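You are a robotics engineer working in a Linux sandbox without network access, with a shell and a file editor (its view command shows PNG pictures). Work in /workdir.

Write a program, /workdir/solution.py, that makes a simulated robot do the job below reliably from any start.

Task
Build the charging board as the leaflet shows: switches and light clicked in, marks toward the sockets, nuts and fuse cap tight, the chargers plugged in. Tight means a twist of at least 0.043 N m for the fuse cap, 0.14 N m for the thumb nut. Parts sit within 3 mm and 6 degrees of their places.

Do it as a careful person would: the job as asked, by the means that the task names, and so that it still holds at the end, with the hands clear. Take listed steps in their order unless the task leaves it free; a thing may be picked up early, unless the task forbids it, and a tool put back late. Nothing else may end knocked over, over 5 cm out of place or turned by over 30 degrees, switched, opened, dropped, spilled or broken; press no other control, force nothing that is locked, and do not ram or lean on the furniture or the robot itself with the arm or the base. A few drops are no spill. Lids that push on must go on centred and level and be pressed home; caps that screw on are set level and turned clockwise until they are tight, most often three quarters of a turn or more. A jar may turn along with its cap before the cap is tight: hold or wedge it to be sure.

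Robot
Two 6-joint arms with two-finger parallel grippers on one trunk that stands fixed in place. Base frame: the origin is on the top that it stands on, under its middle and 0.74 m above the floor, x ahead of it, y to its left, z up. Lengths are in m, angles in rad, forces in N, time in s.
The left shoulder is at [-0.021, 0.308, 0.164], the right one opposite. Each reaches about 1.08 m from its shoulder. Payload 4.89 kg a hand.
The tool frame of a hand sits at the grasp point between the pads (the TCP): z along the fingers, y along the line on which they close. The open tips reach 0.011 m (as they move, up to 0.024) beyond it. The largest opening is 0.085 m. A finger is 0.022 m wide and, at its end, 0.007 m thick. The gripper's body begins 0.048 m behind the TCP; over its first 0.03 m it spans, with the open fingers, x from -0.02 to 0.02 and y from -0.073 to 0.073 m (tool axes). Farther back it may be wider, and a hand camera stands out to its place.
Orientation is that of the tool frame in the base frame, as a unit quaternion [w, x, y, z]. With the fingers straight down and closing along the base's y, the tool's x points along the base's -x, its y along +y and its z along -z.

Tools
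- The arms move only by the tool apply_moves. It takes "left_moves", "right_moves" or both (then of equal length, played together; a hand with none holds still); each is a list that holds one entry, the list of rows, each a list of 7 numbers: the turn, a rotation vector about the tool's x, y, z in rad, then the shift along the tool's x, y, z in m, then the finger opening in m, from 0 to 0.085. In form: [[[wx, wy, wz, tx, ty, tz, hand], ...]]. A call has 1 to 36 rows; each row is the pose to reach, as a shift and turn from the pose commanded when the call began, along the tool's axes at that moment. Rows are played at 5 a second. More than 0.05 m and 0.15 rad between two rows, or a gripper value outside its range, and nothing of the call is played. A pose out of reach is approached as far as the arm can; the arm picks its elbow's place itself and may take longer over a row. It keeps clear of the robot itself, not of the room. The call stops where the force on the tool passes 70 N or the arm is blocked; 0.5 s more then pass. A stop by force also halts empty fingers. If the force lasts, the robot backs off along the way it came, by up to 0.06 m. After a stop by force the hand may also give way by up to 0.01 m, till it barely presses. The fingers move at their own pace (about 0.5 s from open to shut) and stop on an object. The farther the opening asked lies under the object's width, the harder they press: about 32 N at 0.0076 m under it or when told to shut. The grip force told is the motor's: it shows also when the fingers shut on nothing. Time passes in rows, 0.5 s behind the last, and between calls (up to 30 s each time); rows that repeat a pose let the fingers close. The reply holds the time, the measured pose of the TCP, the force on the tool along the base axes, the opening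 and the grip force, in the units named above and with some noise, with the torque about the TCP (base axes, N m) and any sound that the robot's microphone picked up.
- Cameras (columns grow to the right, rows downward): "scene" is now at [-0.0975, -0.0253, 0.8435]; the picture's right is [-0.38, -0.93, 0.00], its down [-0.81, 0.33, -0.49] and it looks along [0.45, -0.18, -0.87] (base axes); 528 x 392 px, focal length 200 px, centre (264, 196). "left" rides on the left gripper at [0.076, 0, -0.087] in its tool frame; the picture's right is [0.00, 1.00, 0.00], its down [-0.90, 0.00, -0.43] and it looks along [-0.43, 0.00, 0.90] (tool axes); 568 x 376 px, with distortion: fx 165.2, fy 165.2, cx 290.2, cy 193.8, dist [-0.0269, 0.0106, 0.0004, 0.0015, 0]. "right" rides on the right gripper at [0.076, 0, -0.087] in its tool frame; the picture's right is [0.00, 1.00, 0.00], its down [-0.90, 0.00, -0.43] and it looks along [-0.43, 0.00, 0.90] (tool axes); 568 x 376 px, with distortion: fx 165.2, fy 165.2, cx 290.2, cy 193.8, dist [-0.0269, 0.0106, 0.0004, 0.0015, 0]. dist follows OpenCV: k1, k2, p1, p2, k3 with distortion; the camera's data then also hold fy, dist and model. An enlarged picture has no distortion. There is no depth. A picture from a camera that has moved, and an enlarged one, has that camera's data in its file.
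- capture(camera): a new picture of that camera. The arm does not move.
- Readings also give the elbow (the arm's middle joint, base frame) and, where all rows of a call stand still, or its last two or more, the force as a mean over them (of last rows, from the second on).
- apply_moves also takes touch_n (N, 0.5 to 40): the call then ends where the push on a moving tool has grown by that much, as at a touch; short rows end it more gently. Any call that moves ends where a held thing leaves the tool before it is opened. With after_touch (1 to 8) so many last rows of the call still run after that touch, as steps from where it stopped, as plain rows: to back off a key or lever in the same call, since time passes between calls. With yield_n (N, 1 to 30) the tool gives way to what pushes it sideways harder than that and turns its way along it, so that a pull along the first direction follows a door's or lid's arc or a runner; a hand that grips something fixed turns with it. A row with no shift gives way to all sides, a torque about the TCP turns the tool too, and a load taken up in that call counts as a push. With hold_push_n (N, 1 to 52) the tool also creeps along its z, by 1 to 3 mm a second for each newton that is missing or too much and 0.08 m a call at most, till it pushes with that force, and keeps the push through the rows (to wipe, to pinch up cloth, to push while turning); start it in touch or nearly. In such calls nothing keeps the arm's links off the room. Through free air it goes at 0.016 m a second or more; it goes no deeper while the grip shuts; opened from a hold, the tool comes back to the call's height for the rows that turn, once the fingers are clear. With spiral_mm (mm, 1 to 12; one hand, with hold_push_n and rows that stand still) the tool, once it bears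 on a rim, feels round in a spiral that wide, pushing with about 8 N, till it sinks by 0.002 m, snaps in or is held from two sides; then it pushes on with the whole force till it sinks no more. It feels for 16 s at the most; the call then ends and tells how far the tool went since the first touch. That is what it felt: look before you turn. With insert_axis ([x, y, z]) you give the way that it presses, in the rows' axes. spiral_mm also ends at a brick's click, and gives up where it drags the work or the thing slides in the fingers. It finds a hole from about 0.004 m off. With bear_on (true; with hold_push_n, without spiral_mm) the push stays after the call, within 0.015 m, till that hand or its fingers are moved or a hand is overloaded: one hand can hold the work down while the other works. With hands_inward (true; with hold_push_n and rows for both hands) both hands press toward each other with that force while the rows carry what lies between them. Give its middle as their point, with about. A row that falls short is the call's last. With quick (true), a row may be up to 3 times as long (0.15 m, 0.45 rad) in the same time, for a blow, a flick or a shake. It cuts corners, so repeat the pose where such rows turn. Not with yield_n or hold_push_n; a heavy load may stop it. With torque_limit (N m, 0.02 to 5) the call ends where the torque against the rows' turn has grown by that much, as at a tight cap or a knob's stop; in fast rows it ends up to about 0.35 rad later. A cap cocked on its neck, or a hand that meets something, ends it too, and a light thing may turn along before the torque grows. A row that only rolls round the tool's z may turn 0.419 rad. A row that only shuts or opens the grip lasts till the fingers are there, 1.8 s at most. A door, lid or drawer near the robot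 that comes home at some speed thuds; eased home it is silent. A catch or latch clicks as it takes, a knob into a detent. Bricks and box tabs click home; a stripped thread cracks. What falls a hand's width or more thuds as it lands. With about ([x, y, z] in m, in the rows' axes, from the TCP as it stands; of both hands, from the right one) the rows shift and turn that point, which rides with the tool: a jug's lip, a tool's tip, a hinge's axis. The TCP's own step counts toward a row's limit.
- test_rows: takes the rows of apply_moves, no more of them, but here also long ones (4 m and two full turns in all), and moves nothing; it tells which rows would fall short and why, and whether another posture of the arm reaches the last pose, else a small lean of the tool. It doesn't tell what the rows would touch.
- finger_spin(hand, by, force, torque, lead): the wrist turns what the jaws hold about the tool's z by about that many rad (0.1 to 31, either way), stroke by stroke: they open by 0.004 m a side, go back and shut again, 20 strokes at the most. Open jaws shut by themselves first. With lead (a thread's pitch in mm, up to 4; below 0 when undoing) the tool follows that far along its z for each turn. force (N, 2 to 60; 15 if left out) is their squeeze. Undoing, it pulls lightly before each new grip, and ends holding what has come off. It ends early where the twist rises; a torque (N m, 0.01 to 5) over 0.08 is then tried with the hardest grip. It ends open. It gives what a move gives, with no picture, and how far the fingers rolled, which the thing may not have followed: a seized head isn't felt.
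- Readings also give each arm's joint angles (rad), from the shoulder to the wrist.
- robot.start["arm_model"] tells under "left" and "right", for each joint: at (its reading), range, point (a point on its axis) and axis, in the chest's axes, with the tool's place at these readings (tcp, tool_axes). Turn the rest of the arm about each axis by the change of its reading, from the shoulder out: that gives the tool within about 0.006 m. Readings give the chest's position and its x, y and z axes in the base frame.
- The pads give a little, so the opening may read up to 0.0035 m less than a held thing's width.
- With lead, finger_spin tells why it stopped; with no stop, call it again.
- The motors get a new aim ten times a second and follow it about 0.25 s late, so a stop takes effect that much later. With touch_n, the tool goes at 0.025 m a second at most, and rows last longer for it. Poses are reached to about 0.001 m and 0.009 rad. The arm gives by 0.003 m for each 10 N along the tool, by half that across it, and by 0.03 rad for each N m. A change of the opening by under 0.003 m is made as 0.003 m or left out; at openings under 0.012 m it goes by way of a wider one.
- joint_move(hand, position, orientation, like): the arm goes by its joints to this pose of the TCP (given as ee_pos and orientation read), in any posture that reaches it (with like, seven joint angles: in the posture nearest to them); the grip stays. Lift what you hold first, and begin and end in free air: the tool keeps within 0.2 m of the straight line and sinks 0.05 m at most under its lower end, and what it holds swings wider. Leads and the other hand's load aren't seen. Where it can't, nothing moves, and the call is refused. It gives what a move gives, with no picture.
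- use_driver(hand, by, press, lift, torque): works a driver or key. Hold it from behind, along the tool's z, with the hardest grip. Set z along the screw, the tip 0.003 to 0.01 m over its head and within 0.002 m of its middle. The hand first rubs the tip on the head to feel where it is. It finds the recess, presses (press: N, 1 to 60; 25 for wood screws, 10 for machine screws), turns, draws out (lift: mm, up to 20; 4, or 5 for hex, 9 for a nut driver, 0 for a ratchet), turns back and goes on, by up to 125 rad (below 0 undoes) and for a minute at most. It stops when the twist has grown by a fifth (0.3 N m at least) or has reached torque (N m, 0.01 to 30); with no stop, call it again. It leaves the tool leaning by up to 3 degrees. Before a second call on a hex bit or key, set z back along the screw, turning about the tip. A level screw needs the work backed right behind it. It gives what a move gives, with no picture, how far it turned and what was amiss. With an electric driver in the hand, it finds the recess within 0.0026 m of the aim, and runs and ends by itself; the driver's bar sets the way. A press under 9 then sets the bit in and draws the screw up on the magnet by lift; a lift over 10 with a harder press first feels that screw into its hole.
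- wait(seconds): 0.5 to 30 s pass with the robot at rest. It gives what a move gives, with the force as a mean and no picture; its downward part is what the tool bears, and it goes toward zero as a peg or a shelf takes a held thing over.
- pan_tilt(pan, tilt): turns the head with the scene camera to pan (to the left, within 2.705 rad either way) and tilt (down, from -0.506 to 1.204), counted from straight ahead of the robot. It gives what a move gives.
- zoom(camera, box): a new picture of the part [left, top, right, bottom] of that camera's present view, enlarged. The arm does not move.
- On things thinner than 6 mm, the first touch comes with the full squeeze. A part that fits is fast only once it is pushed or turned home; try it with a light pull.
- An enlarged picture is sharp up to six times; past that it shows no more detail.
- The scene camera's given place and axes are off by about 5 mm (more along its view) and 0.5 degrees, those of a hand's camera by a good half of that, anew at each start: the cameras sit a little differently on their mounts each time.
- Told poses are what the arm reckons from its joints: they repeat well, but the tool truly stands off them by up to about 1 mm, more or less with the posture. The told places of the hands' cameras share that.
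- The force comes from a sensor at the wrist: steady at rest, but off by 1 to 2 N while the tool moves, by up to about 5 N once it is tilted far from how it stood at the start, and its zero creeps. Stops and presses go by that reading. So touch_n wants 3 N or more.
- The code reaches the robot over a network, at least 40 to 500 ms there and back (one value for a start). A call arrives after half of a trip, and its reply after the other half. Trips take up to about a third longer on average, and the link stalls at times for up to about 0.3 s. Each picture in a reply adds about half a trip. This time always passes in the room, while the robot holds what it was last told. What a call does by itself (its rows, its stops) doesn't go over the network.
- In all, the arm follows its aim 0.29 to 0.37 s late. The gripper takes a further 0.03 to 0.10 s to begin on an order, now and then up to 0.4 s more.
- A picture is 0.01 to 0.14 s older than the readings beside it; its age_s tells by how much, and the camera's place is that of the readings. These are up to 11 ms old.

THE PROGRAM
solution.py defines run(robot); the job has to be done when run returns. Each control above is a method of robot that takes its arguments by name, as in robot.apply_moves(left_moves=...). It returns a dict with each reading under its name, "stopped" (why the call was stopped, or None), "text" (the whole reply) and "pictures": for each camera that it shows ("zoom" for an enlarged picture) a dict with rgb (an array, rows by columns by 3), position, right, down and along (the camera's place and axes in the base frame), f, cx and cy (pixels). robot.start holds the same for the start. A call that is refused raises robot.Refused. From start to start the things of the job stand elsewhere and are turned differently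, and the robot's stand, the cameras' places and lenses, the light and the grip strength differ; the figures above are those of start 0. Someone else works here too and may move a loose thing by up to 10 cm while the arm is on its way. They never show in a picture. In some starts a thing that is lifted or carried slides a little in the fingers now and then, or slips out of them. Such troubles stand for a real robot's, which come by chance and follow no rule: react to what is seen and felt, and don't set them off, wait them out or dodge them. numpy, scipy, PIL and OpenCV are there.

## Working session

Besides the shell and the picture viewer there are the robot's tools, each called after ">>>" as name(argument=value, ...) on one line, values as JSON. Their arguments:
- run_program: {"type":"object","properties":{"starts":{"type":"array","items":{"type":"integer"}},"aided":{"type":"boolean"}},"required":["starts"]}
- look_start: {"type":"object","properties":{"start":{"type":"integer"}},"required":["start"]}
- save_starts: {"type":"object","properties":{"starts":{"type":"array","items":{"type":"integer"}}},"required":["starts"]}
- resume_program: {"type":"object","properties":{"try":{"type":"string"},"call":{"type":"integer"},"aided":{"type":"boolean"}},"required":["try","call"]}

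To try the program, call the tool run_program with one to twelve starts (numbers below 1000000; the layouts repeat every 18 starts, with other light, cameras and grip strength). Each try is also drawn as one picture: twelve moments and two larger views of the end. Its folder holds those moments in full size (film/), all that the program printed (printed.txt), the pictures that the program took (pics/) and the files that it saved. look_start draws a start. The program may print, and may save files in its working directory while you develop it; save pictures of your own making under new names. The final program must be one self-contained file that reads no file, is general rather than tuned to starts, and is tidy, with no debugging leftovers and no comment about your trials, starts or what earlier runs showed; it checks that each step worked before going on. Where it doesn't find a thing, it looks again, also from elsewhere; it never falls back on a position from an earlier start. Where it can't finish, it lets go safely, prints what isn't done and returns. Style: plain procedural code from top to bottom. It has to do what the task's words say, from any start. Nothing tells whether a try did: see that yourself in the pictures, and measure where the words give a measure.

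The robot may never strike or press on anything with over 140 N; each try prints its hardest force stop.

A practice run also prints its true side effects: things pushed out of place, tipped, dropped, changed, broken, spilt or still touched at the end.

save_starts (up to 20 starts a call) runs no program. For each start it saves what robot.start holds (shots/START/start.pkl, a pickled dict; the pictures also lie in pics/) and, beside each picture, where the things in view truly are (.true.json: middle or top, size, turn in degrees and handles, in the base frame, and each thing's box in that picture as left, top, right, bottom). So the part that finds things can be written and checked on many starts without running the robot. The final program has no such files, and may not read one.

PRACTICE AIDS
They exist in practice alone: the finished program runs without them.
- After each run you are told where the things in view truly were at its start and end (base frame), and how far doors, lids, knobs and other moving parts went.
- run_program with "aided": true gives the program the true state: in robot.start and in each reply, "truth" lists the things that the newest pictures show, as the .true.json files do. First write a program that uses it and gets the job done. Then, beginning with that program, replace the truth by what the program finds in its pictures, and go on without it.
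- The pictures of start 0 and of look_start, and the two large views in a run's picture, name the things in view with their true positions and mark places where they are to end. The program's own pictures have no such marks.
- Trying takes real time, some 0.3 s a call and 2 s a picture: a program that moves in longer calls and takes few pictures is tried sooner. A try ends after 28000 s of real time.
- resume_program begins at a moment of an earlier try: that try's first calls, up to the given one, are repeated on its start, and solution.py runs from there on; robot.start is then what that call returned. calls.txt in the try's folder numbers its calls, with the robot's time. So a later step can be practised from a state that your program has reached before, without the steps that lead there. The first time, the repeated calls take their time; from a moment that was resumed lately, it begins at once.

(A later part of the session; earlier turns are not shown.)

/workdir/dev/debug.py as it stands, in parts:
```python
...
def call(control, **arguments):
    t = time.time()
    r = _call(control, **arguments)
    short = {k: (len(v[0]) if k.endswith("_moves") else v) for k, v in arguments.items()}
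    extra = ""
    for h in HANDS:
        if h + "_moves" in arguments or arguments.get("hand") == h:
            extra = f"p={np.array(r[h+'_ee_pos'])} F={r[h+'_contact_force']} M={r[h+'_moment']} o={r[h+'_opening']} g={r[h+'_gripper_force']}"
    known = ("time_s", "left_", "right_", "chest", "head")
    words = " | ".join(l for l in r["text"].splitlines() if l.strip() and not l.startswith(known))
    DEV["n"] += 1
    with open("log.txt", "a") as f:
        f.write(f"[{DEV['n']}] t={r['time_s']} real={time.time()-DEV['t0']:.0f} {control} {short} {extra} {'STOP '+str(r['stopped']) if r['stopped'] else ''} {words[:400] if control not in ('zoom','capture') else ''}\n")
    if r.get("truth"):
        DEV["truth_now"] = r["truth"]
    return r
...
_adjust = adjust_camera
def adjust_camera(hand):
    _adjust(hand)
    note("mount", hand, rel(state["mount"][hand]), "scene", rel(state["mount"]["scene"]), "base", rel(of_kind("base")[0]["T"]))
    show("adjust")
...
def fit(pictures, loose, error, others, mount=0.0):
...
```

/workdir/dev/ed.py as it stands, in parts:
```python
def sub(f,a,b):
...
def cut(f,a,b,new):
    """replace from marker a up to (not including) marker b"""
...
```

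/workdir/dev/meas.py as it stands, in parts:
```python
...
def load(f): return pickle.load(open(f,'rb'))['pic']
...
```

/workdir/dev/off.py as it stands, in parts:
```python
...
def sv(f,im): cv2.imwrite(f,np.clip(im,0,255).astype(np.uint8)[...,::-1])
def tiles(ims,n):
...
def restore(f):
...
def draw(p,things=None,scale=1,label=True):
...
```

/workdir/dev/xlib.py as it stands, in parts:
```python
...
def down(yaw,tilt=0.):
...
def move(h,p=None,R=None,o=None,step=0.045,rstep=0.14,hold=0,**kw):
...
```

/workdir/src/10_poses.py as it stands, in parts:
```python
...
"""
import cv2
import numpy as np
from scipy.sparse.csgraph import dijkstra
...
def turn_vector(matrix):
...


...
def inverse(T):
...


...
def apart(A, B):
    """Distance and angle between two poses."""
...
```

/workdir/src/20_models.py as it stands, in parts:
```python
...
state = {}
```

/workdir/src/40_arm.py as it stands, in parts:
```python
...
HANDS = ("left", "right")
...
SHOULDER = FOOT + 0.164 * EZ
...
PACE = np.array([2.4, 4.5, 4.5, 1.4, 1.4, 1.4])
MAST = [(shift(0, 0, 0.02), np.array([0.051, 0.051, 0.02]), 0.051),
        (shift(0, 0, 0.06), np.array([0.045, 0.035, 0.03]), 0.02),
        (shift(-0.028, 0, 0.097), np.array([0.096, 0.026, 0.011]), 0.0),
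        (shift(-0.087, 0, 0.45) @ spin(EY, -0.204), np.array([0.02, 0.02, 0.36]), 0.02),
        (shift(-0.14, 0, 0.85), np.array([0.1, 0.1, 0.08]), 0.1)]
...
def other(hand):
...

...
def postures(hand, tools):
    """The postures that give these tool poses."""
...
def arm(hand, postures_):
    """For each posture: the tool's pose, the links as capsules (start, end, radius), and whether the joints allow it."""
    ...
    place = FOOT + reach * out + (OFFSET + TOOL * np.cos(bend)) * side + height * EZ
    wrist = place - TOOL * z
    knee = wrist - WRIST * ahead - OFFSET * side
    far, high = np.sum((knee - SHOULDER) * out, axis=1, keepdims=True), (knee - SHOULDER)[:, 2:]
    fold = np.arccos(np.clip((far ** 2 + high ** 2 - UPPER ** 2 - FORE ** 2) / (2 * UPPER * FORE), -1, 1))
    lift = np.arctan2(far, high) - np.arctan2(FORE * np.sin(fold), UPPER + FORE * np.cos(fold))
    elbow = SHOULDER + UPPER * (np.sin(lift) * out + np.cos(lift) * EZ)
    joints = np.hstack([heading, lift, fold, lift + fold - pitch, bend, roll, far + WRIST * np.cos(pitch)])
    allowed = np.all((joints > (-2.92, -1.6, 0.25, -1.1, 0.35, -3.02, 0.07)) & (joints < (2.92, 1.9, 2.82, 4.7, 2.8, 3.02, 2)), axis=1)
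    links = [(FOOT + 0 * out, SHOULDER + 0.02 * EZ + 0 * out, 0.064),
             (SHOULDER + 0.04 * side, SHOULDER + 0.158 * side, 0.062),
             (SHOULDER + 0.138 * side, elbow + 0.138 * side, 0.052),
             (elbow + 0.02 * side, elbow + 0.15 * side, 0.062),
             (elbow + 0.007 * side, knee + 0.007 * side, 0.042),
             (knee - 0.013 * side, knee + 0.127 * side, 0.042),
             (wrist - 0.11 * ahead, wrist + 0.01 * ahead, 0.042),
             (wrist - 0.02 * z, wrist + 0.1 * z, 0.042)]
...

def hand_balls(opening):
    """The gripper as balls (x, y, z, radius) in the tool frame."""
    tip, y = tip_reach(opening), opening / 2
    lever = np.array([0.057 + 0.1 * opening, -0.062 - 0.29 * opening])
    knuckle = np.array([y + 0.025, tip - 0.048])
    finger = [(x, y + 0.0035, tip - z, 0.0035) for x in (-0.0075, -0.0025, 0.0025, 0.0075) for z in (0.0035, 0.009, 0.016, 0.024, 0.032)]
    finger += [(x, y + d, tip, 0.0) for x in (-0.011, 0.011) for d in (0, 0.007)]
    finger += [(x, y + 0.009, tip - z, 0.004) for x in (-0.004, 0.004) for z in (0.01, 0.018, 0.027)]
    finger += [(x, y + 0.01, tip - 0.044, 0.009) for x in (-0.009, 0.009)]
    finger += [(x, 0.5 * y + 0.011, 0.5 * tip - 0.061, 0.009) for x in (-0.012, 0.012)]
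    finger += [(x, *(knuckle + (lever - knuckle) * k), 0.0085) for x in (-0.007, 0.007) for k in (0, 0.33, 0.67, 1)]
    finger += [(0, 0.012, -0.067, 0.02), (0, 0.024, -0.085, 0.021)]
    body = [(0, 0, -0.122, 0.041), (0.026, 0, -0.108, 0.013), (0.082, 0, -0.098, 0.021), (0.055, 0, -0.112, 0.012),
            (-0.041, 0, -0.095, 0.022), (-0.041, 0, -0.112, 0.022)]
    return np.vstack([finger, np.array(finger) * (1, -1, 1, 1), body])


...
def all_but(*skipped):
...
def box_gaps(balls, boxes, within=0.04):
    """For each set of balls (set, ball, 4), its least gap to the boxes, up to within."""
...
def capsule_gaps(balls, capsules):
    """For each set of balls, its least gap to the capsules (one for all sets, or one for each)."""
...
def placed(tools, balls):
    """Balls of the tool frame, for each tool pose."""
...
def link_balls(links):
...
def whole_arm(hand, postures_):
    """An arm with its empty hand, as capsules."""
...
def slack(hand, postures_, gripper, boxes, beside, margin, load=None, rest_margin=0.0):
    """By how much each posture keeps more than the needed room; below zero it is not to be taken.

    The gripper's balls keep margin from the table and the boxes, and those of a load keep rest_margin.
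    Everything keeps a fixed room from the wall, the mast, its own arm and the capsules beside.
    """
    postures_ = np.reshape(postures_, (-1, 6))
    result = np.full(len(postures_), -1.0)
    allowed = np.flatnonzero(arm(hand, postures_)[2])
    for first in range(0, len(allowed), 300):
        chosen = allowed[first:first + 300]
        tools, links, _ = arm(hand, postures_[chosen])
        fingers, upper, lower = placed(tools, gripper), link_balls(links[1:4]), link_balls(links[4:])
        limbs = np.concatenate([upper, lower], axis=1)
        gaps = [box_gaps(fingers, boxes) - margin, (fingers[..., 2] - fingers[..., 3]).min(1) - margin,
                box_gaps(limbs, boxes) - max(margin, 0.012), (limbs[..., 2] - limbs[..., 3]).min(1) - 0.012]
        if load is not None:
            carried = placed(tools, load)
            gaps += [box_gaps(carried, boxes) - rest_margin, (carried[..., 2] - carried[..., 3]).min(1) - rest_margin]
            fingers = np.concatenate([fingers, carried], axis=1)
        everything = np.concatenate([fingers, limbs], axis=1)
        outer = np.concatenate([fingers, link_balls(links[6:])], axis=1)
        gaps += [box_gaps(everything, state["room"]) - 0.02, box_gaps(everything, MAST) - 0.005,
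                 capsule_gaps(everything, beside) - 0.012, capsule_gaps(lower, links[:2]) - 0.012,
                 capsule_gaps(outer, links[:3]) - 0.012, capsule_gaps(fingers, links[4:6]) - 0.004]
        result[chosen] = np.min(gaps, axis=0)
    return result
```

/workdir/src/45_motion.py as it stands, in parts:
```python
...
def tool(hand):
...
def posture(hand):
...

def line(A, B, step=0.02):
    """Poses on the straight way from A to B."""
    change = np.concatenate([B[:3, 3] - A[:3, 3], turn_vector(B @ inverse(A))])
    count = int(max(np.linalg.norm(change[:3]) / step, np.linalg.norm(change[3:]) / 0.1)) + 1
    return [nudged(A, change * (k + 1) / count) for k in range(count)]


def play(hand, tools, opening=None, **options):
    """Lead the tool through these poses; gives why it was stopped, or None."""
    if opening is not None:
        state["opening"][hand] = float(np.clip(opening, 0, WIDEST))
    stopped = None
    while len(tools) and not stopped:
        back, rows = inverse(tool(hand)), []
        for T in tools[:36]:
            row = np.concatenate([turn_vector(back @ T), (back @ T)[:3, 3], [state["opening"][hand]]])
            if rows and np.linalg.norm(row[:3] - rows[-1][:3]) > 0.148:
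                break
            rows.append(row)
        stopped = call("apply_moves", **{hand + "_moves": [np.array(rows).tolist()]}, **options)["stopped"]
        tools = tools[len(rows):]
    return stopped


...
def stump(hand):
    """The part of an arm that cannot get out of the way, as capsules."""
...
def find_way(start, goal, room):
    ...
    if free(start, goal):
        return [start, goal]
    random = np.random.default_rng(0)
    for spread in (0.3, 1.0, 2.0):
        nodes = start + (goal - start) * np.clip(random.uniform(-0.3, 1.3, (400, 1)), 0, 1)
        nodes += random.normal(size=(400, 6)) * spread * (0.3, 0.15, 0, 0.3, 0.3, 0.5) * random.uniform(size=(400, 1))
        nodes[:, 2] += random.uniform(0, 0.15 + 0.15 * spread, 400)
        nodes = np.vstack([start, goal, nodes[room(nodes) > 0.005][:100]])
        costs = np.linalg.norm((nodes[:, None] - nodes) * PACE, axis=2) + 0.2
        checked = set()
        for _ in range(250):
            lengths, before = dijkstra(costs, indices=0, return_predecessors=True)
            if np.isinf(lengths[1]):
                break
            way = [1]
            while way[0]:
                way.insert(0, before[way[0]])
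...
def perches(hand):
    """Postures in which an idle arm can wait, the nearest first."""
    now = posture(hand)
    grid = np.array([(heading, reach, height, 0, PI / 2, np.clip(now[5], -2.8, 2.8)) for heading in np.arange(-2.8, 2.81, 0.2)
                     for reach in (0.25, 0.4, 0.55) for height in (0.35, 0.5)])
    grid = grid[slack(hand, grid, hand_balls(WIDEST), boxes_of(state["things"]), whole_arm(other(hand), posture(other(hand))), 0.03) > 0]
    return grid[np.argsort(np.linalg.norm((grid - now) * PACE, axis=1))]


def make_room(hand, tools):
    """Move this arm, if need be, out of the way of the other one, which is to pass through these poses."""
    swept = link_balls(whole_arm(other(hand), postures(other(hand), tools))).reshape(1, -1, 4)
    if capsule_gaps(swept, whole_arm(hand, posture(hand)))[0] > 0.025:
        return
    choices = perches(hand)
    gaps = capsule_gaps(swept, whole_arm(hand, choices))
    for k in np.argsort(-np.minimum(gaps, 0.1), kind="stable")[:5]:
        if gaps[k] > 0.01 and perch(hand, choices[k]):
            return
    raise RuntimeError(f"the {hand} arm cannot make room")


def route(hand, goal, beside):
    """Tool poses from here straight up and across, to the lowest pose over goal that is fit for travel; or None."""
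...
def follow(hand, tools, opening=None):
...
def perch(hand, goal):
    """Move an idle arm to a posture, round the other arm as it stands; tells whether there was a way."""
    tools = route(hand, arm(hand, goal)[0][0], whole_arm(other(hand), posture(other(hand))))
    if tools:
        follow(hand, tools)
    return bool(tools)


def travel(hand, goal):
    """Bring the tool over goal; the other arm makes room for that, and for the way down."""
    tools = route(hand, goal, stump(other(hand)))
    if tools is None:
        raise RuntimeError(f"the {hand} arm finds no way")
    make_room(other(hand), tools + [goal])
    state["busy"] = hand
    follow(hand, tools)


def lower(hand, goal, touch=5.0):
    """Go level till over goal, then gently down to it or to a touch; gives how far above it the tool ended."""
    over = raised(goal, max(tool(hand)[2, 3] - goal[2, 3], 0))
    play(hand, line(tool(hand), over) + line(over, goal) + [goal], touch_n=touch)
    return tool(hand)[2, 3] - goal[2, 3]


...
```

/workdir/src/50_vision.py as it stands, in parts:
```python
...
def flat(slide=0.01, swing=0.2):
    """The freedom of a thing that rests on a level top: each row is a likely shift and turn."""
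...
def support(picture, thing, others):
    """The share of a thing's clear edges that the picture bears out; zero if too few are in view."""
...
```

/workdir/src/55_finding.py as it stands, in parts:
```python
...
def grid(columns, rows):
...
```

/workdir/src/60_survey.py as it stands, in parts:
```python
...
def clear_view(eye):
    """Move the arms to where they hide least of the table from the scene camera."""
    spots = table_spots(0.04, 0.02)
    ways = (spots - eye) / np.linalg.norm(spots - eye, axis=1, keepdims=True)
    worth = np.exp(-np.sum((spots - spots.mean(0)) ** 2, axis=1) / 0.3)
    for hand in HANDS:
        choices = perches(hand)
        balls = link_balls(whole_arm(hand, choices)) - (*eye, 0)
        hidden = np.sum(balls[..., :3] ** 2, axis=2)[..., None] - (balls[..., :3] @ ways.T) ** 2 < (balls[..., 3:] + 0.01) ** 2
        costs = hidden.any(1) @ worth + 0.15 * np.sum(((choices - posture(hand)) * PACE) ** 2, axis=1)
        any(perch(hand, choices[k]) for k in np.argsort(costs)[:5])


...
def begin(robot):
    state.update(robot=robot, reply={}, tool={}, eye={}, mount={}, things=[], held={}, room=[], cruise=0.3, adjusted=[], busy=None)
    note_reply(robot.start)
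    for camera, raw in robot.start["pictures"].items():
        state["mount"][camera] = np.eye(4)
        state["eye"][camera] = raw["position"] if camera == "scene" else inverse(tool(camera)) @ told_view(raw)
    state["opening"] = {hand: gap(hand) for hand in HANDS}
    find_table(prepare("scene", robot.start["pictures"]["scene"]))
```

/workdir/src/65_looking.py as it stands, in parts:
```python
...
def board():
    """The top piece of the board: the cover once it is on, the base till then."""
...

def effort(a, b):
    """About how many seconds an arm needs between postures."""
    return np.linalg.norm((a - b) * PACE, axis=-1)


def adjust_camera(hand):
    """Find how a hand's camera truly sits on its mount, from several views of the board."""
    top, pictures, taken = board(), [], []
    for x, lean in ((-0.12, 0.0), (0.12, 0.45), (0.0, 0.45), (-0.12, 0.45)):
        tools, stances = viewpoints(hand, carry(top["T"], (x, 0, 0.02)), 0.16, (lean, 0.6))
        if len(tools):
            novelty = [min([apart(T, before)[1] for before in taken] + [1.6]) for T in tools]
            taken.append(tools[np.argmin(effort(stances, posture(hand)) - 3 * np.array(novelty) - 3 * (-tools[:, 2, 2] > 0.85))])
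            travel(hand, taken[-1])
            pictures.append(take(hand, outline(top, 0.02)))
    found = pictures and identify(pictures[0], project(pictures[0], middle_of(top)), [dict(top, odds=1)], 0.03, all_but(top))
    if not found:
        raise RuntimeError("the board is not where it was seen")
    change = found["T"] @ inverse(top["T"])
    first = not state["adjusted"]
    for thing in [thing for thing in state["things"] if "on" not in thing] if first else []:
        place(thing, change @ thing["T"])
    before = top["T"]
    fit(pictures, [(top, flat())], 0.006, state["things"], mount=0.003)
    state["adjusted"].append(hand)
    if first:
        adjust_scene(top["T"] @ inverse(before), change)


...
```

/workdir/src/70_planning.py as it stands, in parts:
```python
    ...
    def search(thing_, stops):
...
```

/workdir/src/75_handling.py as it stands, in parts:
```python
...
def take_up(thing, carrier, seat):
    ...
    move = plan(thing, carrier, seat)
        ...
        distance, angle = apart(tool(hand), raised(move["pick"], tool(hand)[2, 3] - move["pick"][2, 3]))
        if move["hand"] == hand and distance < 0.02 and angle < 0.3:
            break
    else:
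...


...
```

```bash
cd /workdir; cat > tmp/t6.py <<'EOF'
exec(open('/workdir/dev/off.py').read())
import re,collections
out=pickle.load(open('runs/012_start8/limits.pkl','rb')); state['room']=[]
def terms(T,opening=0.085):
    st=postures('right',T); tools,links,ok=arm('right',st)
    f=placed(tools,hand_balls(opening)); r={}
    for j in (0,1,2,3,4,5):
        r['f-%d'%j]=capsule_gaps(f,links[j:j+1])[0]
    for i in (4,5,6,7):
        for j in (0,1,2):
            if (i,j)!=(4,2): r['%d-%d'%(i,j)]=capsule_gaps(link_balls(links[i:i+1]),links[j:j+1])[0]
    return r,ok[0],st[0]
C=collections.Counter(); rows=[]
for seq,text in out:
    m=re.search(r'\(row (\d+): ([^;]*)',text)
    C[m and m.group(2)]+=1
    k=int(m.group(1))-1 if m else None
    if k is not None and k>=8:
        r,ok,st=terms(seq[k]); b=sorted(r,key=r.get)[:3]
        rows.append((m.group(2)[:32],b[0],round(r[b[0]]*1e3),b[1],round(r[b[1]]*1e3),ok,k-29,st.round(2)))
    elif k is not None: C['lead']+=1
print(C)
G=collections.defaultdict(list)
for r in rows: G[(r[0],r[1])].append(r[2])
for k,v in G.items(): print(k,sorted(v))
for r in sorted(rows,key=lambda r:-r[2])[:14]: print(r)
EOF
python tmp/t6.py
cat > tmp/t7.py <<'EOF'
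exec(open('/workdir/dev/off.py').read())
for f in sys.argv[1:]:
  for err in (0.006,0.012):
    d=restore(f); ps=[d[k] for k in d if k[0]=='p']; top=board()
    for it in range(2):
        fit(ps,[(top,flat())],err,state['things'],mount=0.003)
        M=state['mount'][ps[0]['camera']]
        print(err,(M[:3,3]*1e3).round(2),np.degrees(turn_vector(M)).round(2),top['T'][:3,3]*1e3,[round(support(p,top,state['things']),2) for p in ps])
    for p in ps:
        t=dict(top); fit([p],[(t,np.diag([.01,.01,.01,.03,.03,.03]))],0.006,all_but(top)); L=inverse(top['T'])@t['T']; print('   ',(L[:3,3]*1e3).round(2),np.degrees(turn_vector(L)).round(2),round(support(p,t,all_but(top)),2))
sv('tmp/a.png',tiles([draw(p,[top],1.5,False) for p in ps],2))
EOF
python tmp/t7.py runs/012_start8/*bundle.pkl; grep -E "mount|apply" runs/012_start8/log.txt | cut -c1-200
```

```text
Counter({"the arm would meet the robot's body": 227, 'joint 6 at its end (1 is at the shoulder)': 21, 'lead': 18, None: 10, "the arm can't take that pose from this posture": 2})
("the arm would meet the robot's b", '4-0') [27, 27, 27, 27, 28, 28, 29, 29, 29, 29, 29, 29, 29, 29, 29, 29, 29, 29, 29, 29, 29, 29, 29, 29, 29, 29, 29, 29, 29, 29, 30, 30, 30, 30, 30, 30, 30, 30, 30, 30, 30, 30, 30, 30, 30, 30, 30, 31, 31, 32, 32, 32, 32, 32, 32, 32, 36, 43, 47, 57]
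('joint 6 at its end (1 is at the ', 'f-1') [13, 13, 31, 37, 47, 63]
("the arm would meet the robot's b", 'f-1') [-1, 1, 1, 4, 4, 4, 5, 5, 5, 6, 7, 8, 8, 8, 8, 9, 9, 9, 10, 10, 11, 11, 11, 12, 12, 12, 12, 12, 12, 13, 13, 13, 13, 13, 13, 14, 14, 14, 14, 14, 14, 14, 14, 15, 15, 15, 15, 16, 16, 16, 16, 16, 16, 17, 17, 17, 17, 17, 17, 17, 17, 17, 17, 17, 18, 18, 18, 18, 18, 18, 18, 19, 19, 19, 19, 19, 19, 20, 20, 20, 20, 20, 20, 20, 20, 20, 20, 20, 21, 21, 22, 22, 23, 24, 24, 24, 24, 25, 25, 26, 26, 26, 28, 31, 32, 41, 53, 56, 59, 60, 60, 60, 62]
("the arm can't take that pose fro", 'f-1') [13, 13]
("the arm would meet the robot's b", 'f-0') [-4, 5, 10, 11, 11, 12, 13, 13, 14, 17, 17, 18, 18, 21, 21, 21, 23, 23, 25, 25, 27, 32, 34, 34, 35, 41]
("the arm would meet the robot's b", 'f-5') [12, 31, 71, 72, 73, 73, 73, 73, 73, 74, 74, 75]
("the arm would meet the robot's b", '6-1') [35]
("the arm would meet the robot's b", 'f-2') [22, 24]
("the arm would meet the robot's b", '6-2') [28, 29, 29, 29, 29, 32, 33]
("the arm would meet the robot's b", 'f-4') [21]
('joint 6 at its end (1 is at the ', '4-0') [27, 47]
("the arm would meet the robot's b", 'f-5', 75, 'f-1', 104, np.True_, 4, array([-0.93,  0.2 ,  0.25, -0.24,  1.35,  0.06]))
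("the arm would meet the robot's b", 'f-5', 74, 'f-1', 93, np.True_, -2, array([-1.21,  0.18,  0.25, -0.17,  1.46, -0.81]))
("the arm would meet the robot's b", 'f-5', 74, '4-0', 87, np.True_, 3, array([-0.86,  0.27,  0.25, -0.69,  1.49, -2.92]))
("the arm would meet the robot's b", 'f-5', 73, 'f-1', 75, np.True_, 2, array([-0.78,  0.15,  0.25,  0.  ,  1.57,  0.43]))
("the arm would meet the robot's b", 'f-5', 73, 'f-1', 77, np.True_, 1, array([-1.01,  0.13,  0.25,  0.  ,  1.57, -3.02]))
("the arm would meet the robot's b", 'f-5', 73, 'f-1', 88, np.True_, 4, array([-0.89,  0.14,  0.25,  0.  ,  1.57, -0.01]))
("the arm would meet the robot's b", 'f-5', 73, 'f-1', 89, np.True_, 1, array([-0.72,  0.19,  0.25, -0.2 ,  1.66,  1.19]))
("the arm would meet the robot's b", 'f-5', 73, 'f-1', 75, np.False_, 2, array([-1.3 ,  0.13,  0.25,  0.  ,  1.57, -3.07]))
("the arm would meet the robot's b", 'f-5', 72, 'f-0', 90, np.False_, 2, array([-1.11,  0.15,  0.25, -0.11,  1.71, -3.06]))
("the arm would meet the robot's b", 'f-5', 71, 'f-1', 80, np.True_, 2, array([-1.02,  0.18,  0.25, -0.18,  1.8 ,  1.47]))
('joint 6 at its end (1 is at the ', 'f-1', 63, 'f-2', 73, np.False_, 5, array([-1.48,  0.16,  0.16,  0.  ,  1.57, -3.1 ]))
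("the arm would meet the robot's b", 'f-1', 62, 'f-5', 73, np.True_, 3, array([-0.82,  0.15,  0.25, -0.  ,  1.57,  0.95]))
("the arm would meet the robot's b", 'f-1', 60, 'f-0', 62, np.True_, 3, array([-1.11,  0.12,  0.25,  0.03,  2.04, -3.01]))
("the arm would meet the robot's b", 'f-1', 60, 'f-5', 73, np.True_, 1, array([-1.16,  0.12,  0.25, -0.  ,  1.57, -2.79]))
0.006 [ 0.94 -0.6  -2.56] [-0.06  0.12  0.07] [ 311.0174 -278.1407    0.    ] [np.float64(0.99), np.float64(0.99), np.float64(0.54), np.float64(0.57)]
0.006 [ 1.41 -1.5  -3.44] [-0.26  0.46 -0.37] [ 310.3527 -276.826     0.    ] [np.float64(0.99), np.float64(1.0), np.float64(0.98), np.float64(0.99)]
    [-0.2  -0.13  0.36] [-0.03  0.1   0.01] 0.99
    [ 0.13 -0.03 -0.04] [-0.08 -0.14 -0.  ] 1.0
    [-0.17 -0.08 -0.16] [-0.17  0.02 -0.03] 0.98
    [-0.    0.02  0.06] [ 0.1   0.07 -0.01] 0.99
0.012 [ 1.52 -1.32 -3.48] [-0.21  0.45 -0.38] [ 310.4016 -276.8313    0.    ] [np.float64(0.99), np.float64(0.99), np.float64(0.98), np.float64(0.99)]
0.012 [ 1.36 -1.36 -3.42] [-0.22  0.48 -0.37] [ 310.3176 -276.8163    0.    ] [np.float64(0.99), np.float64(0.99), np.float64(0.98), np.float64(0.99)]
    [-0.16 -0.14  0.34] [-0.07  0.1   0.02] 0.99
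    [ 0.08 -0.02 -0.05] [-0.07 -0.1   0.02] 1.0
    [-0.04 -0.09 -0.09] [-0.14  0.02 -0.04] 0.98
    [0.   0.08 0.08] [ 0.1   0.03 -0.02] 0.99
[2] t=11.5 real=17 apply_moves {'left_moves': 26} p=[-0.284   0.1763  0.5006] F=[-1.1, -0.4, -0.9] M=[0.05, -0.14, 0.0] o=0.0851 g=0.1  left joints allow a turn about the tool's z of: [3.491, -2.618]
[3] t=17.0 real=23 apply_moves {'right_moves': 23} p=[-0.165  -0.2488  0.5001] F=[0.5, -0.3, 0.2] M=[0.04, 0.1, 0.01] o=0.0851 g=0.0  right joints allow a turn about the tool's z of: [3.316, -2.618]
[11] t=47.3 real=75 apply_moves {'right_moves': 14} p=[ 0.2314 -0.1831  0.1805] F=[0.6, 0.0, -0.3] M=[0.0, 0.09, 0.03] o=0.0851 g=0.1  right joints allow a turn about the tool's z of: [3.491, -2.443]
[13] t=51.1 real=81 apply_moves {'right_moves': 14} p=[ 0.3369 -0.3237  0.1643] F=[-0.8, -0.1, 0.9] M=[0.1, -0.07, 0.06] o=0.0851 g=0.1  right joints allow a turn about the tool's z of: [2.443, -3.491
[15] t=55.1 real=85 apply_moves {'right_moves': 15} p=[ 0.3739 -0.3063  0.1637] F=[-0.8, -0.5, -1.9] M=[0.06, 0.04, -0.02] o=0.0851 g=0.0  right joints allow a turn about the tool's z of: [1.047, -4.8
[17] t=58.2 real=89 apply_moves {'right_moves': 10} p=[ 0.2312 -0.2533  0.1637] F=[-2.3, -1.8, 0.7] M=[0.19, -0.25, -0.12] o=0.0851 g=0.1  right joints allow a turn about the tool's z of: [0.0, -0.873
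    mount right [ 0.94 -0.6  -2.56] rot [-0.06  0.12  0.07] scene [ 3.22  0.26 -1.44] rot [0.01 0.2  0.38] base [ 311.02 -278.14    0.  ] rot [  0.     0.   -47.19]
[25] t=68.2 real=102 apply_moves {'right_moves': 20} p=[ 0.47   -0.6494  0.3008] F=[0.2, -0.2, 0.1] M=[0.01, 0.03, 0.04] o=0.0851 g=0.0  right joints allow a turn about the tool's z of: [2.967, -2.967
```

```bash
cd /workdir; cat >> tmp/t6.py <<'EOF'
F=[];OK=[]
for seq,text in out:
    m=re.search(r'\(row (\d+): ([^;]*)',text); k=int(m.group(1))-1 if m else 35
    if k>=9: OK.append(seq[k-1])
    if m and k>=9 and 'body' in m.group(2): F.append(seq[k])
F=np.array(F);OK=np.array(OK)
def model(T,pr):
    st=postures('right',T); tools,links,ok=arm('right',st)
    f=placed(tools,hand_balls(0.085))
    g=[capsule_gaps(link_balls(links[4:5]),links[:1])-0.033, capsule_gaps(link_balls(links[5:]),links[:3])-0.034, capsule_gaps(f,links[:3])-pr]
    return np.array(g),st,links
g,st,links=model(F,0.026)
rest=g.min(0)>0
print(rest.sum(),'unexplained of',len(F))
for T,s,gg,k in zip(F[rest],st[rest],g.T[rest],np.flatnonzero(rest)):
    el,kn=links[3][0][k],links[4][1][k]; out_=np.array([np.cos(s[0]),np.sin(s[0]),0])
    lift=np.arctan2((el-SHOULDER)@out_,(el-SHOULDER)[2]); fo=np.arctan2((kn-el)@out_,(kn-el)[2])-lift
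    print(s.round(2),(gg*1e3).round(),'lift %.2f fold %.2f'%(lift,fo),'knee',((kn-SHOULDER)@out_).round(3),(kn-SHOULDER)[2].round(3))
EOF
python tmp/t6.py | tail -n +27
```

```text
35 unexplained of 222
[-1.25  0.13  0.03  0.76  2.06 -2.35] [72. 68.  9.] lift 0.00 fold 2.60 knee 0.204 0.09
[-0.78  0.15  0.25  0.    1.57  0.43] [156. 133.  49.] lift -0.93 fold 2.31 knee 0.046 0.328
[-1.48  0.34  0.03 -0.48  1.67 -2.24] [  7.   1. 161.] lift 0.17 fold 2.78 knee 0.145 0.034
[-1.11  0.12  0.25  0.03  2.04 -3.01] [135. 103.  34.] lift -1.01 fold 2.38 knee 0.023 0.305
[-0.72  0.14  0.25  0.04  2.19  1.39] [123. 104.  15.] lift -0.94 fold 2.42 knee 0.046 0.288
[-1.25  0.14  0.03  0.82  2.09  2.14] [89. 84.  8.] lift 0.08 fold 2.55 knee 0.226 0.083
[-1.04  0.26  0.25 -0.82  1.98 -0.52] [10.  9. 56.] lift -0.98 fold 2.74 knee 0.033 0.165
[-1.09  0.1   0.03  0.74  1.87  2.26] [58. 56.  8.] lift -0.11 fold 2.63 knee 0.182 0.104
[-1.01  0.13  0.25  0.    1.57 -3.02] [155. 127.  51.] lift -0.96 fold 2.31 knee 0.035 0.328
[-0.89  0.14  0.25  0.    1.57 -0.01] [155. 130.  62.] lift -0.94 fold 2.31 knee 0.04 0.328
[-0.26  0.13  0.06  0.54  2.   -1.27] [57. 59.  1.] lift -0.29 fold 2.63 knee 0.161 0.137
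[-1.13  0.21  0.16 -0.37  1.81  1.07] [24. 23. 35.] lift -1.01 fold 2.70 knee 0.03 0.18
[-0.75  0.17  0.1  -0.17  1.48 -2.26] [ 3.  2. 11.] lift -0.95 fold 2.75 knee 0.036 0.157
[-1.11  0.15  0.25 -0.11  1.71 -3.06] [143. 123.  64.] lift -1.01 fold 2.35 knee 0.021 0.314
[-1.21  0.18  0.25 -0.17  1.46 -0.81] [137. 134.  67.] lift -0.97 fold 2.37 knee 0.037 0.306
[-1.16  0.12  0.25 -0.    1.57 -2.79] [154. 121.  34.] lift -1.00 fold 2.32 knee 0.023 0.328
[-0.4   0.35  0.03 -0.82  2.39  2.3 ] [ 23.  14. 134.] lift 0.93 fold -3.60 knee 0.162 -0.095
[-0.72  0.19  0.25 -0.2   1.66  1.19] [135. 135.  63.] lift -0.96 fold 2.38 knee 0.041 0.302
[-0.75  0.15  0.25 -0.    1.57 -1.81] [156. 133.  33.] lift -0.93 fold 2.31 knee 0.046 0.328
[-0.86  0.27  0.25 -0.69  1.49 -2.92] [ 54.  55. 117.] lift -0.95 fold 2.62 knee 0.044 0.21
[-1.17  0.14  0.16 -0.    1.57 -2.55] [80. 59.  6.] lift -0.97 fold 2.55 knee 0.04 0.238
[-1.01  0.1   0.06  0.92  2.04  0.09] [86. 68.  6.] lift -0.03 fold 2.55 knee 0.215 0.106
[-0.77  0.15  0.16 -0.    1.57 -2.81] [82. 67. 30.] lift -0.93 fold 2.54 knee 0.051 0.238
[-0.93  0.15  0.16  0.    1.57  2.55] [81. 63. 15.] lift -0.95 fold 2.54 knee 0.046 0.238
[-0.82  0.15  0.25 -0.    1.57  0.95] [156. 133.  36.] lift -0.93 fold 2.31 knee 0.046 0.328
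[-1.35  0.13  0.16  0.    1.57 -0.54] [78. 51.  2.] lift -1.02 fold 2.55 knee 0.029 0.238
[-1.07  0.15  0.1  -0.1   1.62 -2.47] [10.  9.  0.] lift -1.02 fold 2.73 knee 0.026 0.166
[-0.74  0.16  0.16 -0.04  1.56 -1.24] [77. 68.  0.] lift -0.93 fold 2.55 knee 0.05 0.234
[-0.7   0.21  0.16 -0.45  1.53 -2.65] [14. 13. 45.] lift -1.06 fold 2.72 knee 0.02 0.171
[-1.3   0.13  0.25  0.    1.57 -3.07] [154. 124.  49.] lift -0.98 fold 2.32 knee 0.029 0.328
[-0.77  0.15  0.16  0.    1.57 -2.31] [82. 67.  5.] lift -0.93 fold 2.54 knee 0.051 0.238
[-0.95  0.14  0.25 -0.    1.57 -0.84] [155. 130.  34.] lift -0.94 fold 2.31 knee 0.04 0.328
[-1.02  0.18  0.25 -0.18  1.8   1.47] [132. 131.  54.] lift -0.97 fold 2.39 knee 0.036 0.299
[-1.04  0.14  0.25 -0.02  1.6   1.02] [153. 126.  27.] lift -0.97 fold 2.32 knee 0.031 0.326
[-0.93  0.2   0.25 -0.24  1.35  0.06] [127. 128.  78.] lift -0.95 fold 2.41 knee 0.043 0.293
```

```bash
cd /workdir; cat >> tmp/t6.py <<'EOF'
print('-----')
for name,S in (('fail',F[rest]),):
  st=postures('right',S); tools,links,ok=arm('right',st); lb=link_balls(links[1:])
  a=box_gaps(lb,MAST[:5],0.2); b=capsule_gaps(lb,[(np.array([[0,0,0.]]),np.array([[0,0,1.]]),0)])
  f=placed(tools,hand_balls(0.085))
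  print(np.column_stack([a,b,capsule_gaps(f,links[:3])]).T.round(3))
st=postures('right',OK); tools,links,ok=arm('right',st); lb=link_balls(links[1:]); print(np.sort(box_gaps(lb,MAST[:5],0.2))[:20].round(3))
EOF
python tmp/t6.py | sed -n '/-----/,$p'
```

```text
-----
[[ 0.2   -0.007  0.2   -0.007  0.002  0.2   -0.002  0.2   -0.002 -0.012  0.177 -0.003 -0.007 -0.006  0.01   0.003  0.198 -0.001 -0.004 -0.017  0.008  0.2   -0.006
  -0.008 -0.01   0.013 -0.008 -0.003  0.003  0.015 -0.007 -0.002 -0.003 -0.001 -0.009]
 [ 0.356  0.046  0.366 -0.016  0.068  0.355 -0.02   0.29  -0.016  0.01   0.182 -0.012  0.055 -0.015  0.005 -0.009  0.238  0.065  0.054  0.017 -0.003  0.312  0.048
  -0.004  0.031 -0.    -0.026  0.057  0.08   0.007  0.047 -0.006 -0.02  -0.019 -0.002]
 [ 0.035  0.075  0.187  0.06   0.041  0.034  0.082  0.034  0.077  0.088  0.027  0.061  0.037  0.09   0.093  0.06   0.16   0.089  0.059  0.143  0.032  0.032  0.056
   0.041  0.062  0.028  0.026  0.026  0.071  0.075  0.031  0.06   0.08   0.053  0.104]]
[-0.01  -0.009 -0.006 -0.005 -0.004 -0.003 -0.003 -0.002 -0.002 -0.002 -0.001 -0.001 -0.001 -0.    -0.    -0.     0.     0.002  0.002  0.002]
```

```bash
cd /workdir; python - <<'EOF'
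exec(open('dev/ed.py').read())
sub('10_poses.py','import cv2\n','import re\n\nimport cv2\n')
A='40_arm.py'
sub(A,'(2.92, 1.9, 2.82, 4.7','(2.92, 1.9, 2.72, 4.7')
cut(A,'        outer = np.concatenate([fingers, link_balls(links[6:])], axis=1)','        result[chosen]','''        gaps += [box_gaps(everything, state["room"]) - 0.02, box_gaps(fingers, MAST) - 0.004, box_gaps(limbs, MAST) - 0.018,
                 capsule_gaps(everything, beside) - 0.025, capsule_gaps(lower, links[:2]) - 0.034,
                 capsule_gaps(link_balls(links[6:]), links[2:3]) - 0.034, capsule_gaps(fingers, links[:3]) - 0.027,
                 capsule_gaps(fingers, links[4:6]) - 0.02]
        gaps += [0.1 * (effort(postures_[chosen], barred) - 0.12) for barred in state["barred"][hand]]
''')
sub(A,'''    Everything keeps a fixed room from the wall, the mast, its own arm and the capsules beside.
''','''    Everything keeps a fixed room from the wall, the mast, its own arm and the capsules beside,
    and away from postures that the robot has turned down.
''')
cut('65_looking.py','def effort(a, b):','def adjust_camera','')
sub(A,'def hand_balls(opening):','''def effort(a, b):
    """About how many seconds an arm needs between postures."""
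    return np.linalg.norm((a - b) * PACE, axis=-1)


def hand_balls(opening):''')
M='45_motion.py'
sub(M,'''    return grid[np.argsort(np.linalg.norm((grid - now) * PACE, axis=1))]''','''    return grid[np.argsort(effort(grid, now))]''')
sub(M,'''costs = np.linalg.norm((nodes[:, None] - nodes) * PACE, axis=2) + 0.2''','''costs = effort(nodes[:, None], nodes) + 0.2''')
sub('60_survey.py','0.15 * np.sum(((choices - posture(hand)) * PACE) ** 2, axis=1)','0.15 * effort(choices, posture(hand)) ** 2')
sub('60_survey.py','adjusted=[], busy=None)','adjusted=[], busy=None,\n                 barred={hand: [] for hand in HANDS})')
sub(M,'''whole_arm(hand, posture(hand)))[0] > 0.025:''','''whole_arm(hand, posture(hand))[1:])[0] > 0.035:''')
sub(M,'''    gaps = capsule_gaps(swept, whole_arm(hand, choices))
''','''    gaps = capsule_gaps(swept, whole_arm(hand, choices)[1:])
''')
sub(M,'''        back, rows = inverse(tool(hand)), []
        for T in tools[:36]:
            row = np.concatenate([turn_vector(back @ T), (back @ T)[:3, 3], [state["opening"][hand]]])
            if rows and np.linalg.norm(row[:3] - rows[-1][:3]) > 0.148:
                break
            rows.append(row)
        stopped = call("apply_moves", **{hand + "_moves": [np.array(rows).tolist()]}, **options)["stopped"]
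        tools = tools[len(rows):]
    return stopped
''','''        tools = line(tool(hand), tools[0], 0.047, 0.14) + tools[1:]
        rows = rows_to(hand, tools[:36])
        jumps = np.flatnonzero(np.linalg.norm(np.diff(rows[:, :3], axis=0), axis=1) > 0.148)
        rows = rows[:jumps[0] + 1] if len(jumps) else rows
        stopped = call("apply_moves", **{hand + "_moves": [rows.tolist()]}, **options)["stopped"]
        if not options and apart(tool(hand), tools[len(rows) - 1])[0] > 0.015:
            stopped = stopped or "it fell short"
        tools = tools[len(rows):]
    return stopped


def accepted(hand, tools):
    """Ask the robot whether it can lead the tool through these poses, and bar a posture that it turns down."""
    tools = tools[::-len(tools) // 36][::-1]
    found = re.search(r"\\(row (\\d+)", call("test_rows", **{hand + "_moves": [rows_to(hand, tools).tolist()]})["text"])
    if found:
        state["barred"][hand].append(postures(hand, tools[int(found[1]) - 1])[0])
    return not found
''')
sub(M,'''def play(hand, tools''','''def rows_to(hand, tools):
    steps = inverse(tool(hand)) @ np.array(tools)
    return np.array([(*turn_vector(step), *step[:3, 3], state["opening"][hand]) for step in steps])


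def play(hand, tools''')
sub(M,'def line(A, B, step=0.02):','def line(A, B, step=0.02, swing=0.1):')
sub(M,'np.linalg.norm(change[3:]) / 0.1))','np.linalg.norm(change[3:]) / swing))')
sub(M,'''    if tools:
        follow(hand, tools)
    return bool(tools)
''','''    if not tools or not accepted(hand, tools):
        return False
    follow(hand, tools)
    return True
''')
cut(M,'''    tools = route(hand, goal, stump(other(hand)))''','def lower','''    for _ in range(5):
        tools = route(hand, goal, stump(other(hand)))
        if tools is None:
            break
        make_room(other(hand), tools + [goal])
        if accepted(hand, tools):
            state["busy"] = hand
            return follow(hand, tools)
    raise RuntimeError(f"the {hand} arm finds no way")


''')
sub('65_looking.py','''    fit(pictures, [(top, flat())], 0.006, state["things"], mount=0.003)
''','''    for error in (0.012, 0.005):
        fit(pictures, [(top, flat())], error, state["things"], mount=0.003)
    if min(support(picture, top, state["things"]) for picture in pictures) < 0.7:
        raise RuntimeError("the views of the board do not agree")
''')
sub('75_handling.py','''        if move["hand"] == hand and distance < 0.02 and angle < 0.3:''','''        if move["hand"] == hand and distance < 0.02 and angle < 0.3 and accepted(hand, line(tool(hand), move["pick"])):''')
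sub('dev/debug.py','''    if r.get("truth"):''','''    if r.get("truth"):''')
sub('dev/debug.py','''if l.strip() and not l.startswith(known))''','''if l.strip() and not l.startswith(known) and "joints allow a turn" not in l)''')
sub('dev/debug.py','''        if h + "_moves" in arguments or arguments.get("hand") == h:''','''        if (h + "_moves" in arguments or arguments.get("hand") == h) and control != "test_rows":''')
EOF
./build.sh dev/debug.py dev/e3.py
```

```text
1725 solution.py
```

>>> run_program(starts=[5,8], aided=true)

```text
start 5: the program crashed; ended at 55 s after 28 calls; force stops 0; side effects: none; picture: runs/013_start5/film.png
truly, at the start (base frame, m): charging board base middle [0.365, -0.344, 0.026], turned -45.0 degrees; socket module middle [0.349, 0.006, 0.015], turned -136.0 degrees; socket module middle [0.122, -0.135, 0.015], turned 121.0 degrees; socket module middle [0.092, -0.255, 0.015], turned 175.0 degrees; socket module middle [0.204, -0.427, 0.015], turned -24.0 degrees; board cover middle [0.5, -0.19, 0.011], turned -44.0 degrees; fuse middle [0.528, -0.494, 0.017], turned -39.0 degrees; small switch middle [0.304, -0.054, 0.011], turned 57.0 degrees; small switch middle [0.167, -0.184, 0.011], turned 160.0 degrees; small switch middle [0.197, 0.084, 0.011], turned -13.0 degrees; small switch middle [0.108, -0.033, 0.011], turned 44.0 degrees; main switch middle [0.254, -0.139, 0.017], turned 64.0 degrees; pilot light middle [0.619, -0.366, 0.007], turned -169.0 degrees; thumb nut middle [0.71, -0.387, 0.009], turned 175.0 degrees; thumb nut middle [0.307, -0.449, 0.009], turned -153.0 degrees; fuse cap middle [0.595, -0.476, 0.01], turned 164.0 degrees
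truly, at the end (base frame, m): charging board base middle [0.365, -0.344, 0.026], turned -45.0 degrees; socket module middle [0.349, 0.006, 0.015], turned -136.0 degrees; socket module middle [0.122, -0.135, 0.015], turned 121.0 degrees; socket module middle [0.092, -0.255, 0.015], turned 175.0 degrees; socket module middle [0.204, -0.427, 0.015], turned -24.0 degrees; board cover middle [0.5, -0.19, 0.011], turned -44.0 degrees; fuse middle [0.528, -0.494, 0.017], turned -39.0 degrees; small switch middle [0.304, -0.054, 0.011], turned 57.0 degrees; small switch middle [0.167, -0.184, 0.011], turned 160.0 degrees; small switch middle [0.197, 0.084, 0.011], turned -13.0 degrees; small switch middle [0.108, -0.033, 0.011], turned 44.0 degrees; main switch middle [0.254, -0.139, 0.017], turned 64.0 degrees; pilot light middle [0.619, -0.366, 0.007], turned -169.0 degrees; thumb nut middle [0.71, -0.387, 0.009], turned 175.0 degrees; thumb nut middle [0.307, -0.449, 0.009], turned -153.0 degrees; fuse cap middle [0.595, -0.476, 0.01], turned 164.0 degrees
Traceback (most recent call last):
  File "solution.py", line 1725, in run
    trial(kind, x, y); checkpoint(kind.replace(" ", "_"))
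    ~~~~~^^^^^^^^^^^^
  File "solution.py", line 1699, in trial
    move = take_up(thing, base, seat)
  File "solution.py", line 1529, in take_up
    hand = look_at(thing, move)
  File "solution.py", line 1518, in look_at
    travel(hand, goal)
    ~~~~~~^^^^^^^^^^^^
  File "solution.py", line 634, in travel
    make_room(other(hand), tools + [goal])
    ~~~~~~~~~^^^^^^^^^^^^^^^^^^^^^^^^^^^^^
  File "solution.py", line 591, in make_room
    raise RuntimeError(f"the {hand} arm cannot make room")
RuntimeError: the right arm cannot make room

start 8: the program crashed; ended at 144 s after 77 calls; force stops 0; side effects: none; picture: runs/013_start8/film.png
truly, at the start (base frame, m): charging board base middle [0.311, -0.278, 0.026], turned -47.0 degrees; socket module middle [0.115, 0.034, 0.015], turned 56.0 degrees; socket module middle [-0.085, -0.238, 0.015], turned 91.0 degrees; socket module middle [0.108, -0.151, 0.015], turned 3.0 degrees; socket module middle [0.274, 0.102, 0.015], turned 32.0 degrees; board cover middle [0.425, -0.151, 0.011], turned -42.0 degrees; fuse middle [0.434, -0.471, 0.017], turned -13.0 degrees; small switch middle [0.131, -0.069, 0.011], turned -83.0 degrees; small switch middle [0.203, -0.017, 0.011], turned 25.0 degrees; small switch middle [0.007, 0.118, 0.011], turned -14.0 degrees; small switch middle [0.098, -0.267, 0.011], turned -105.0 degrees; main switch middle [0.03, -0.107, 0.017], turned -20.0 degrees; pilot light middle [0.741, -0.36, 0.007], turned 178.0 degrees; thumb nut middle [0.37, -0.561, 0.009], turned 114.0 degrees; thumb nut middle [0.39, -0.634, 0.009], turned 120.0 degrees; fuse cap middle [0.709, -0.433, 0.01], turned 110.0 degrees
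truly, at the end (base frame, m): charging board base middle [0.31, -0.278, 0.026], turned -47.0 degrees; socket module middle [0.115, 0.034, 0.015], turned 56.0 degrees; socket module middle [-0.085, -0.238, 0.015], turned 91.0 degrees; socket module middle [0.293, -0.211, 0.033], turned -47.0 degrees; socket module middle [0.274, 0.102, 0.015], turned 32.0 degrees; board cover middle [0.425, -0.151, 0.011], turned -42.0 degrees; fuse middle [0.434, -0.471, 0.017], turned -13.0 degrees; small switch middle [0.131, -0.069, 0.011], turned -83.0 degrees; small switch middle [0.203, -0.017, 0.011], turned 25.0 degrees; small switch middle [0.007, 0.118, 0.011], turned -14.0 degrees; small switch middle [0.098, -0.267, 0.011], turned -105.0 degrees; main switch middle [0.206, -0.221, 0.035], turned -47.0 degrees; pilot light middle [0.741, -0.36, 0.007], turned 178.0 degrees; thumb nut middle [0.37, -0.561, 0.009], turned 114.0 degrees; fuse cap middle [0.709, -0.433, 0.01], turned 110.0 degrees; phone charger middle [0.677, -0.31, 0.021], turned -151.0 degrees
Traceback (most recent call last):
  File "solution.py", line 1725, in run
    trial(kind, x, y); checkpoint(kind.replace(" ", "_"))
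    ~~~~~^^^^^^^^^^^^
  File "solution.py", line 1720, in trial
    lift(hand, 0.05); set_fingers(hand, 0.06)
    ~~~~^^^^^^^^^^^^
  File "solution.py", line 649, in lift
    follow(hand, line(tool(hand), raised(tool(hand), height)))
    ~~~~~~^^^^^^^^^^^^^^^^^^^^^^^^^^^^^^^^^^^^^^^^^^^^^^^^^^^^
  File "solution.py", line 616, in follow
    raise RuntimeError(f"the {hand} arm did not arrive: {stopped or 'it fell short'}")
RuntimeError: the right arm did not arrive: stopped in row 3 (right hand): the held thing left the tool; the commanded pose is now the measured one
```

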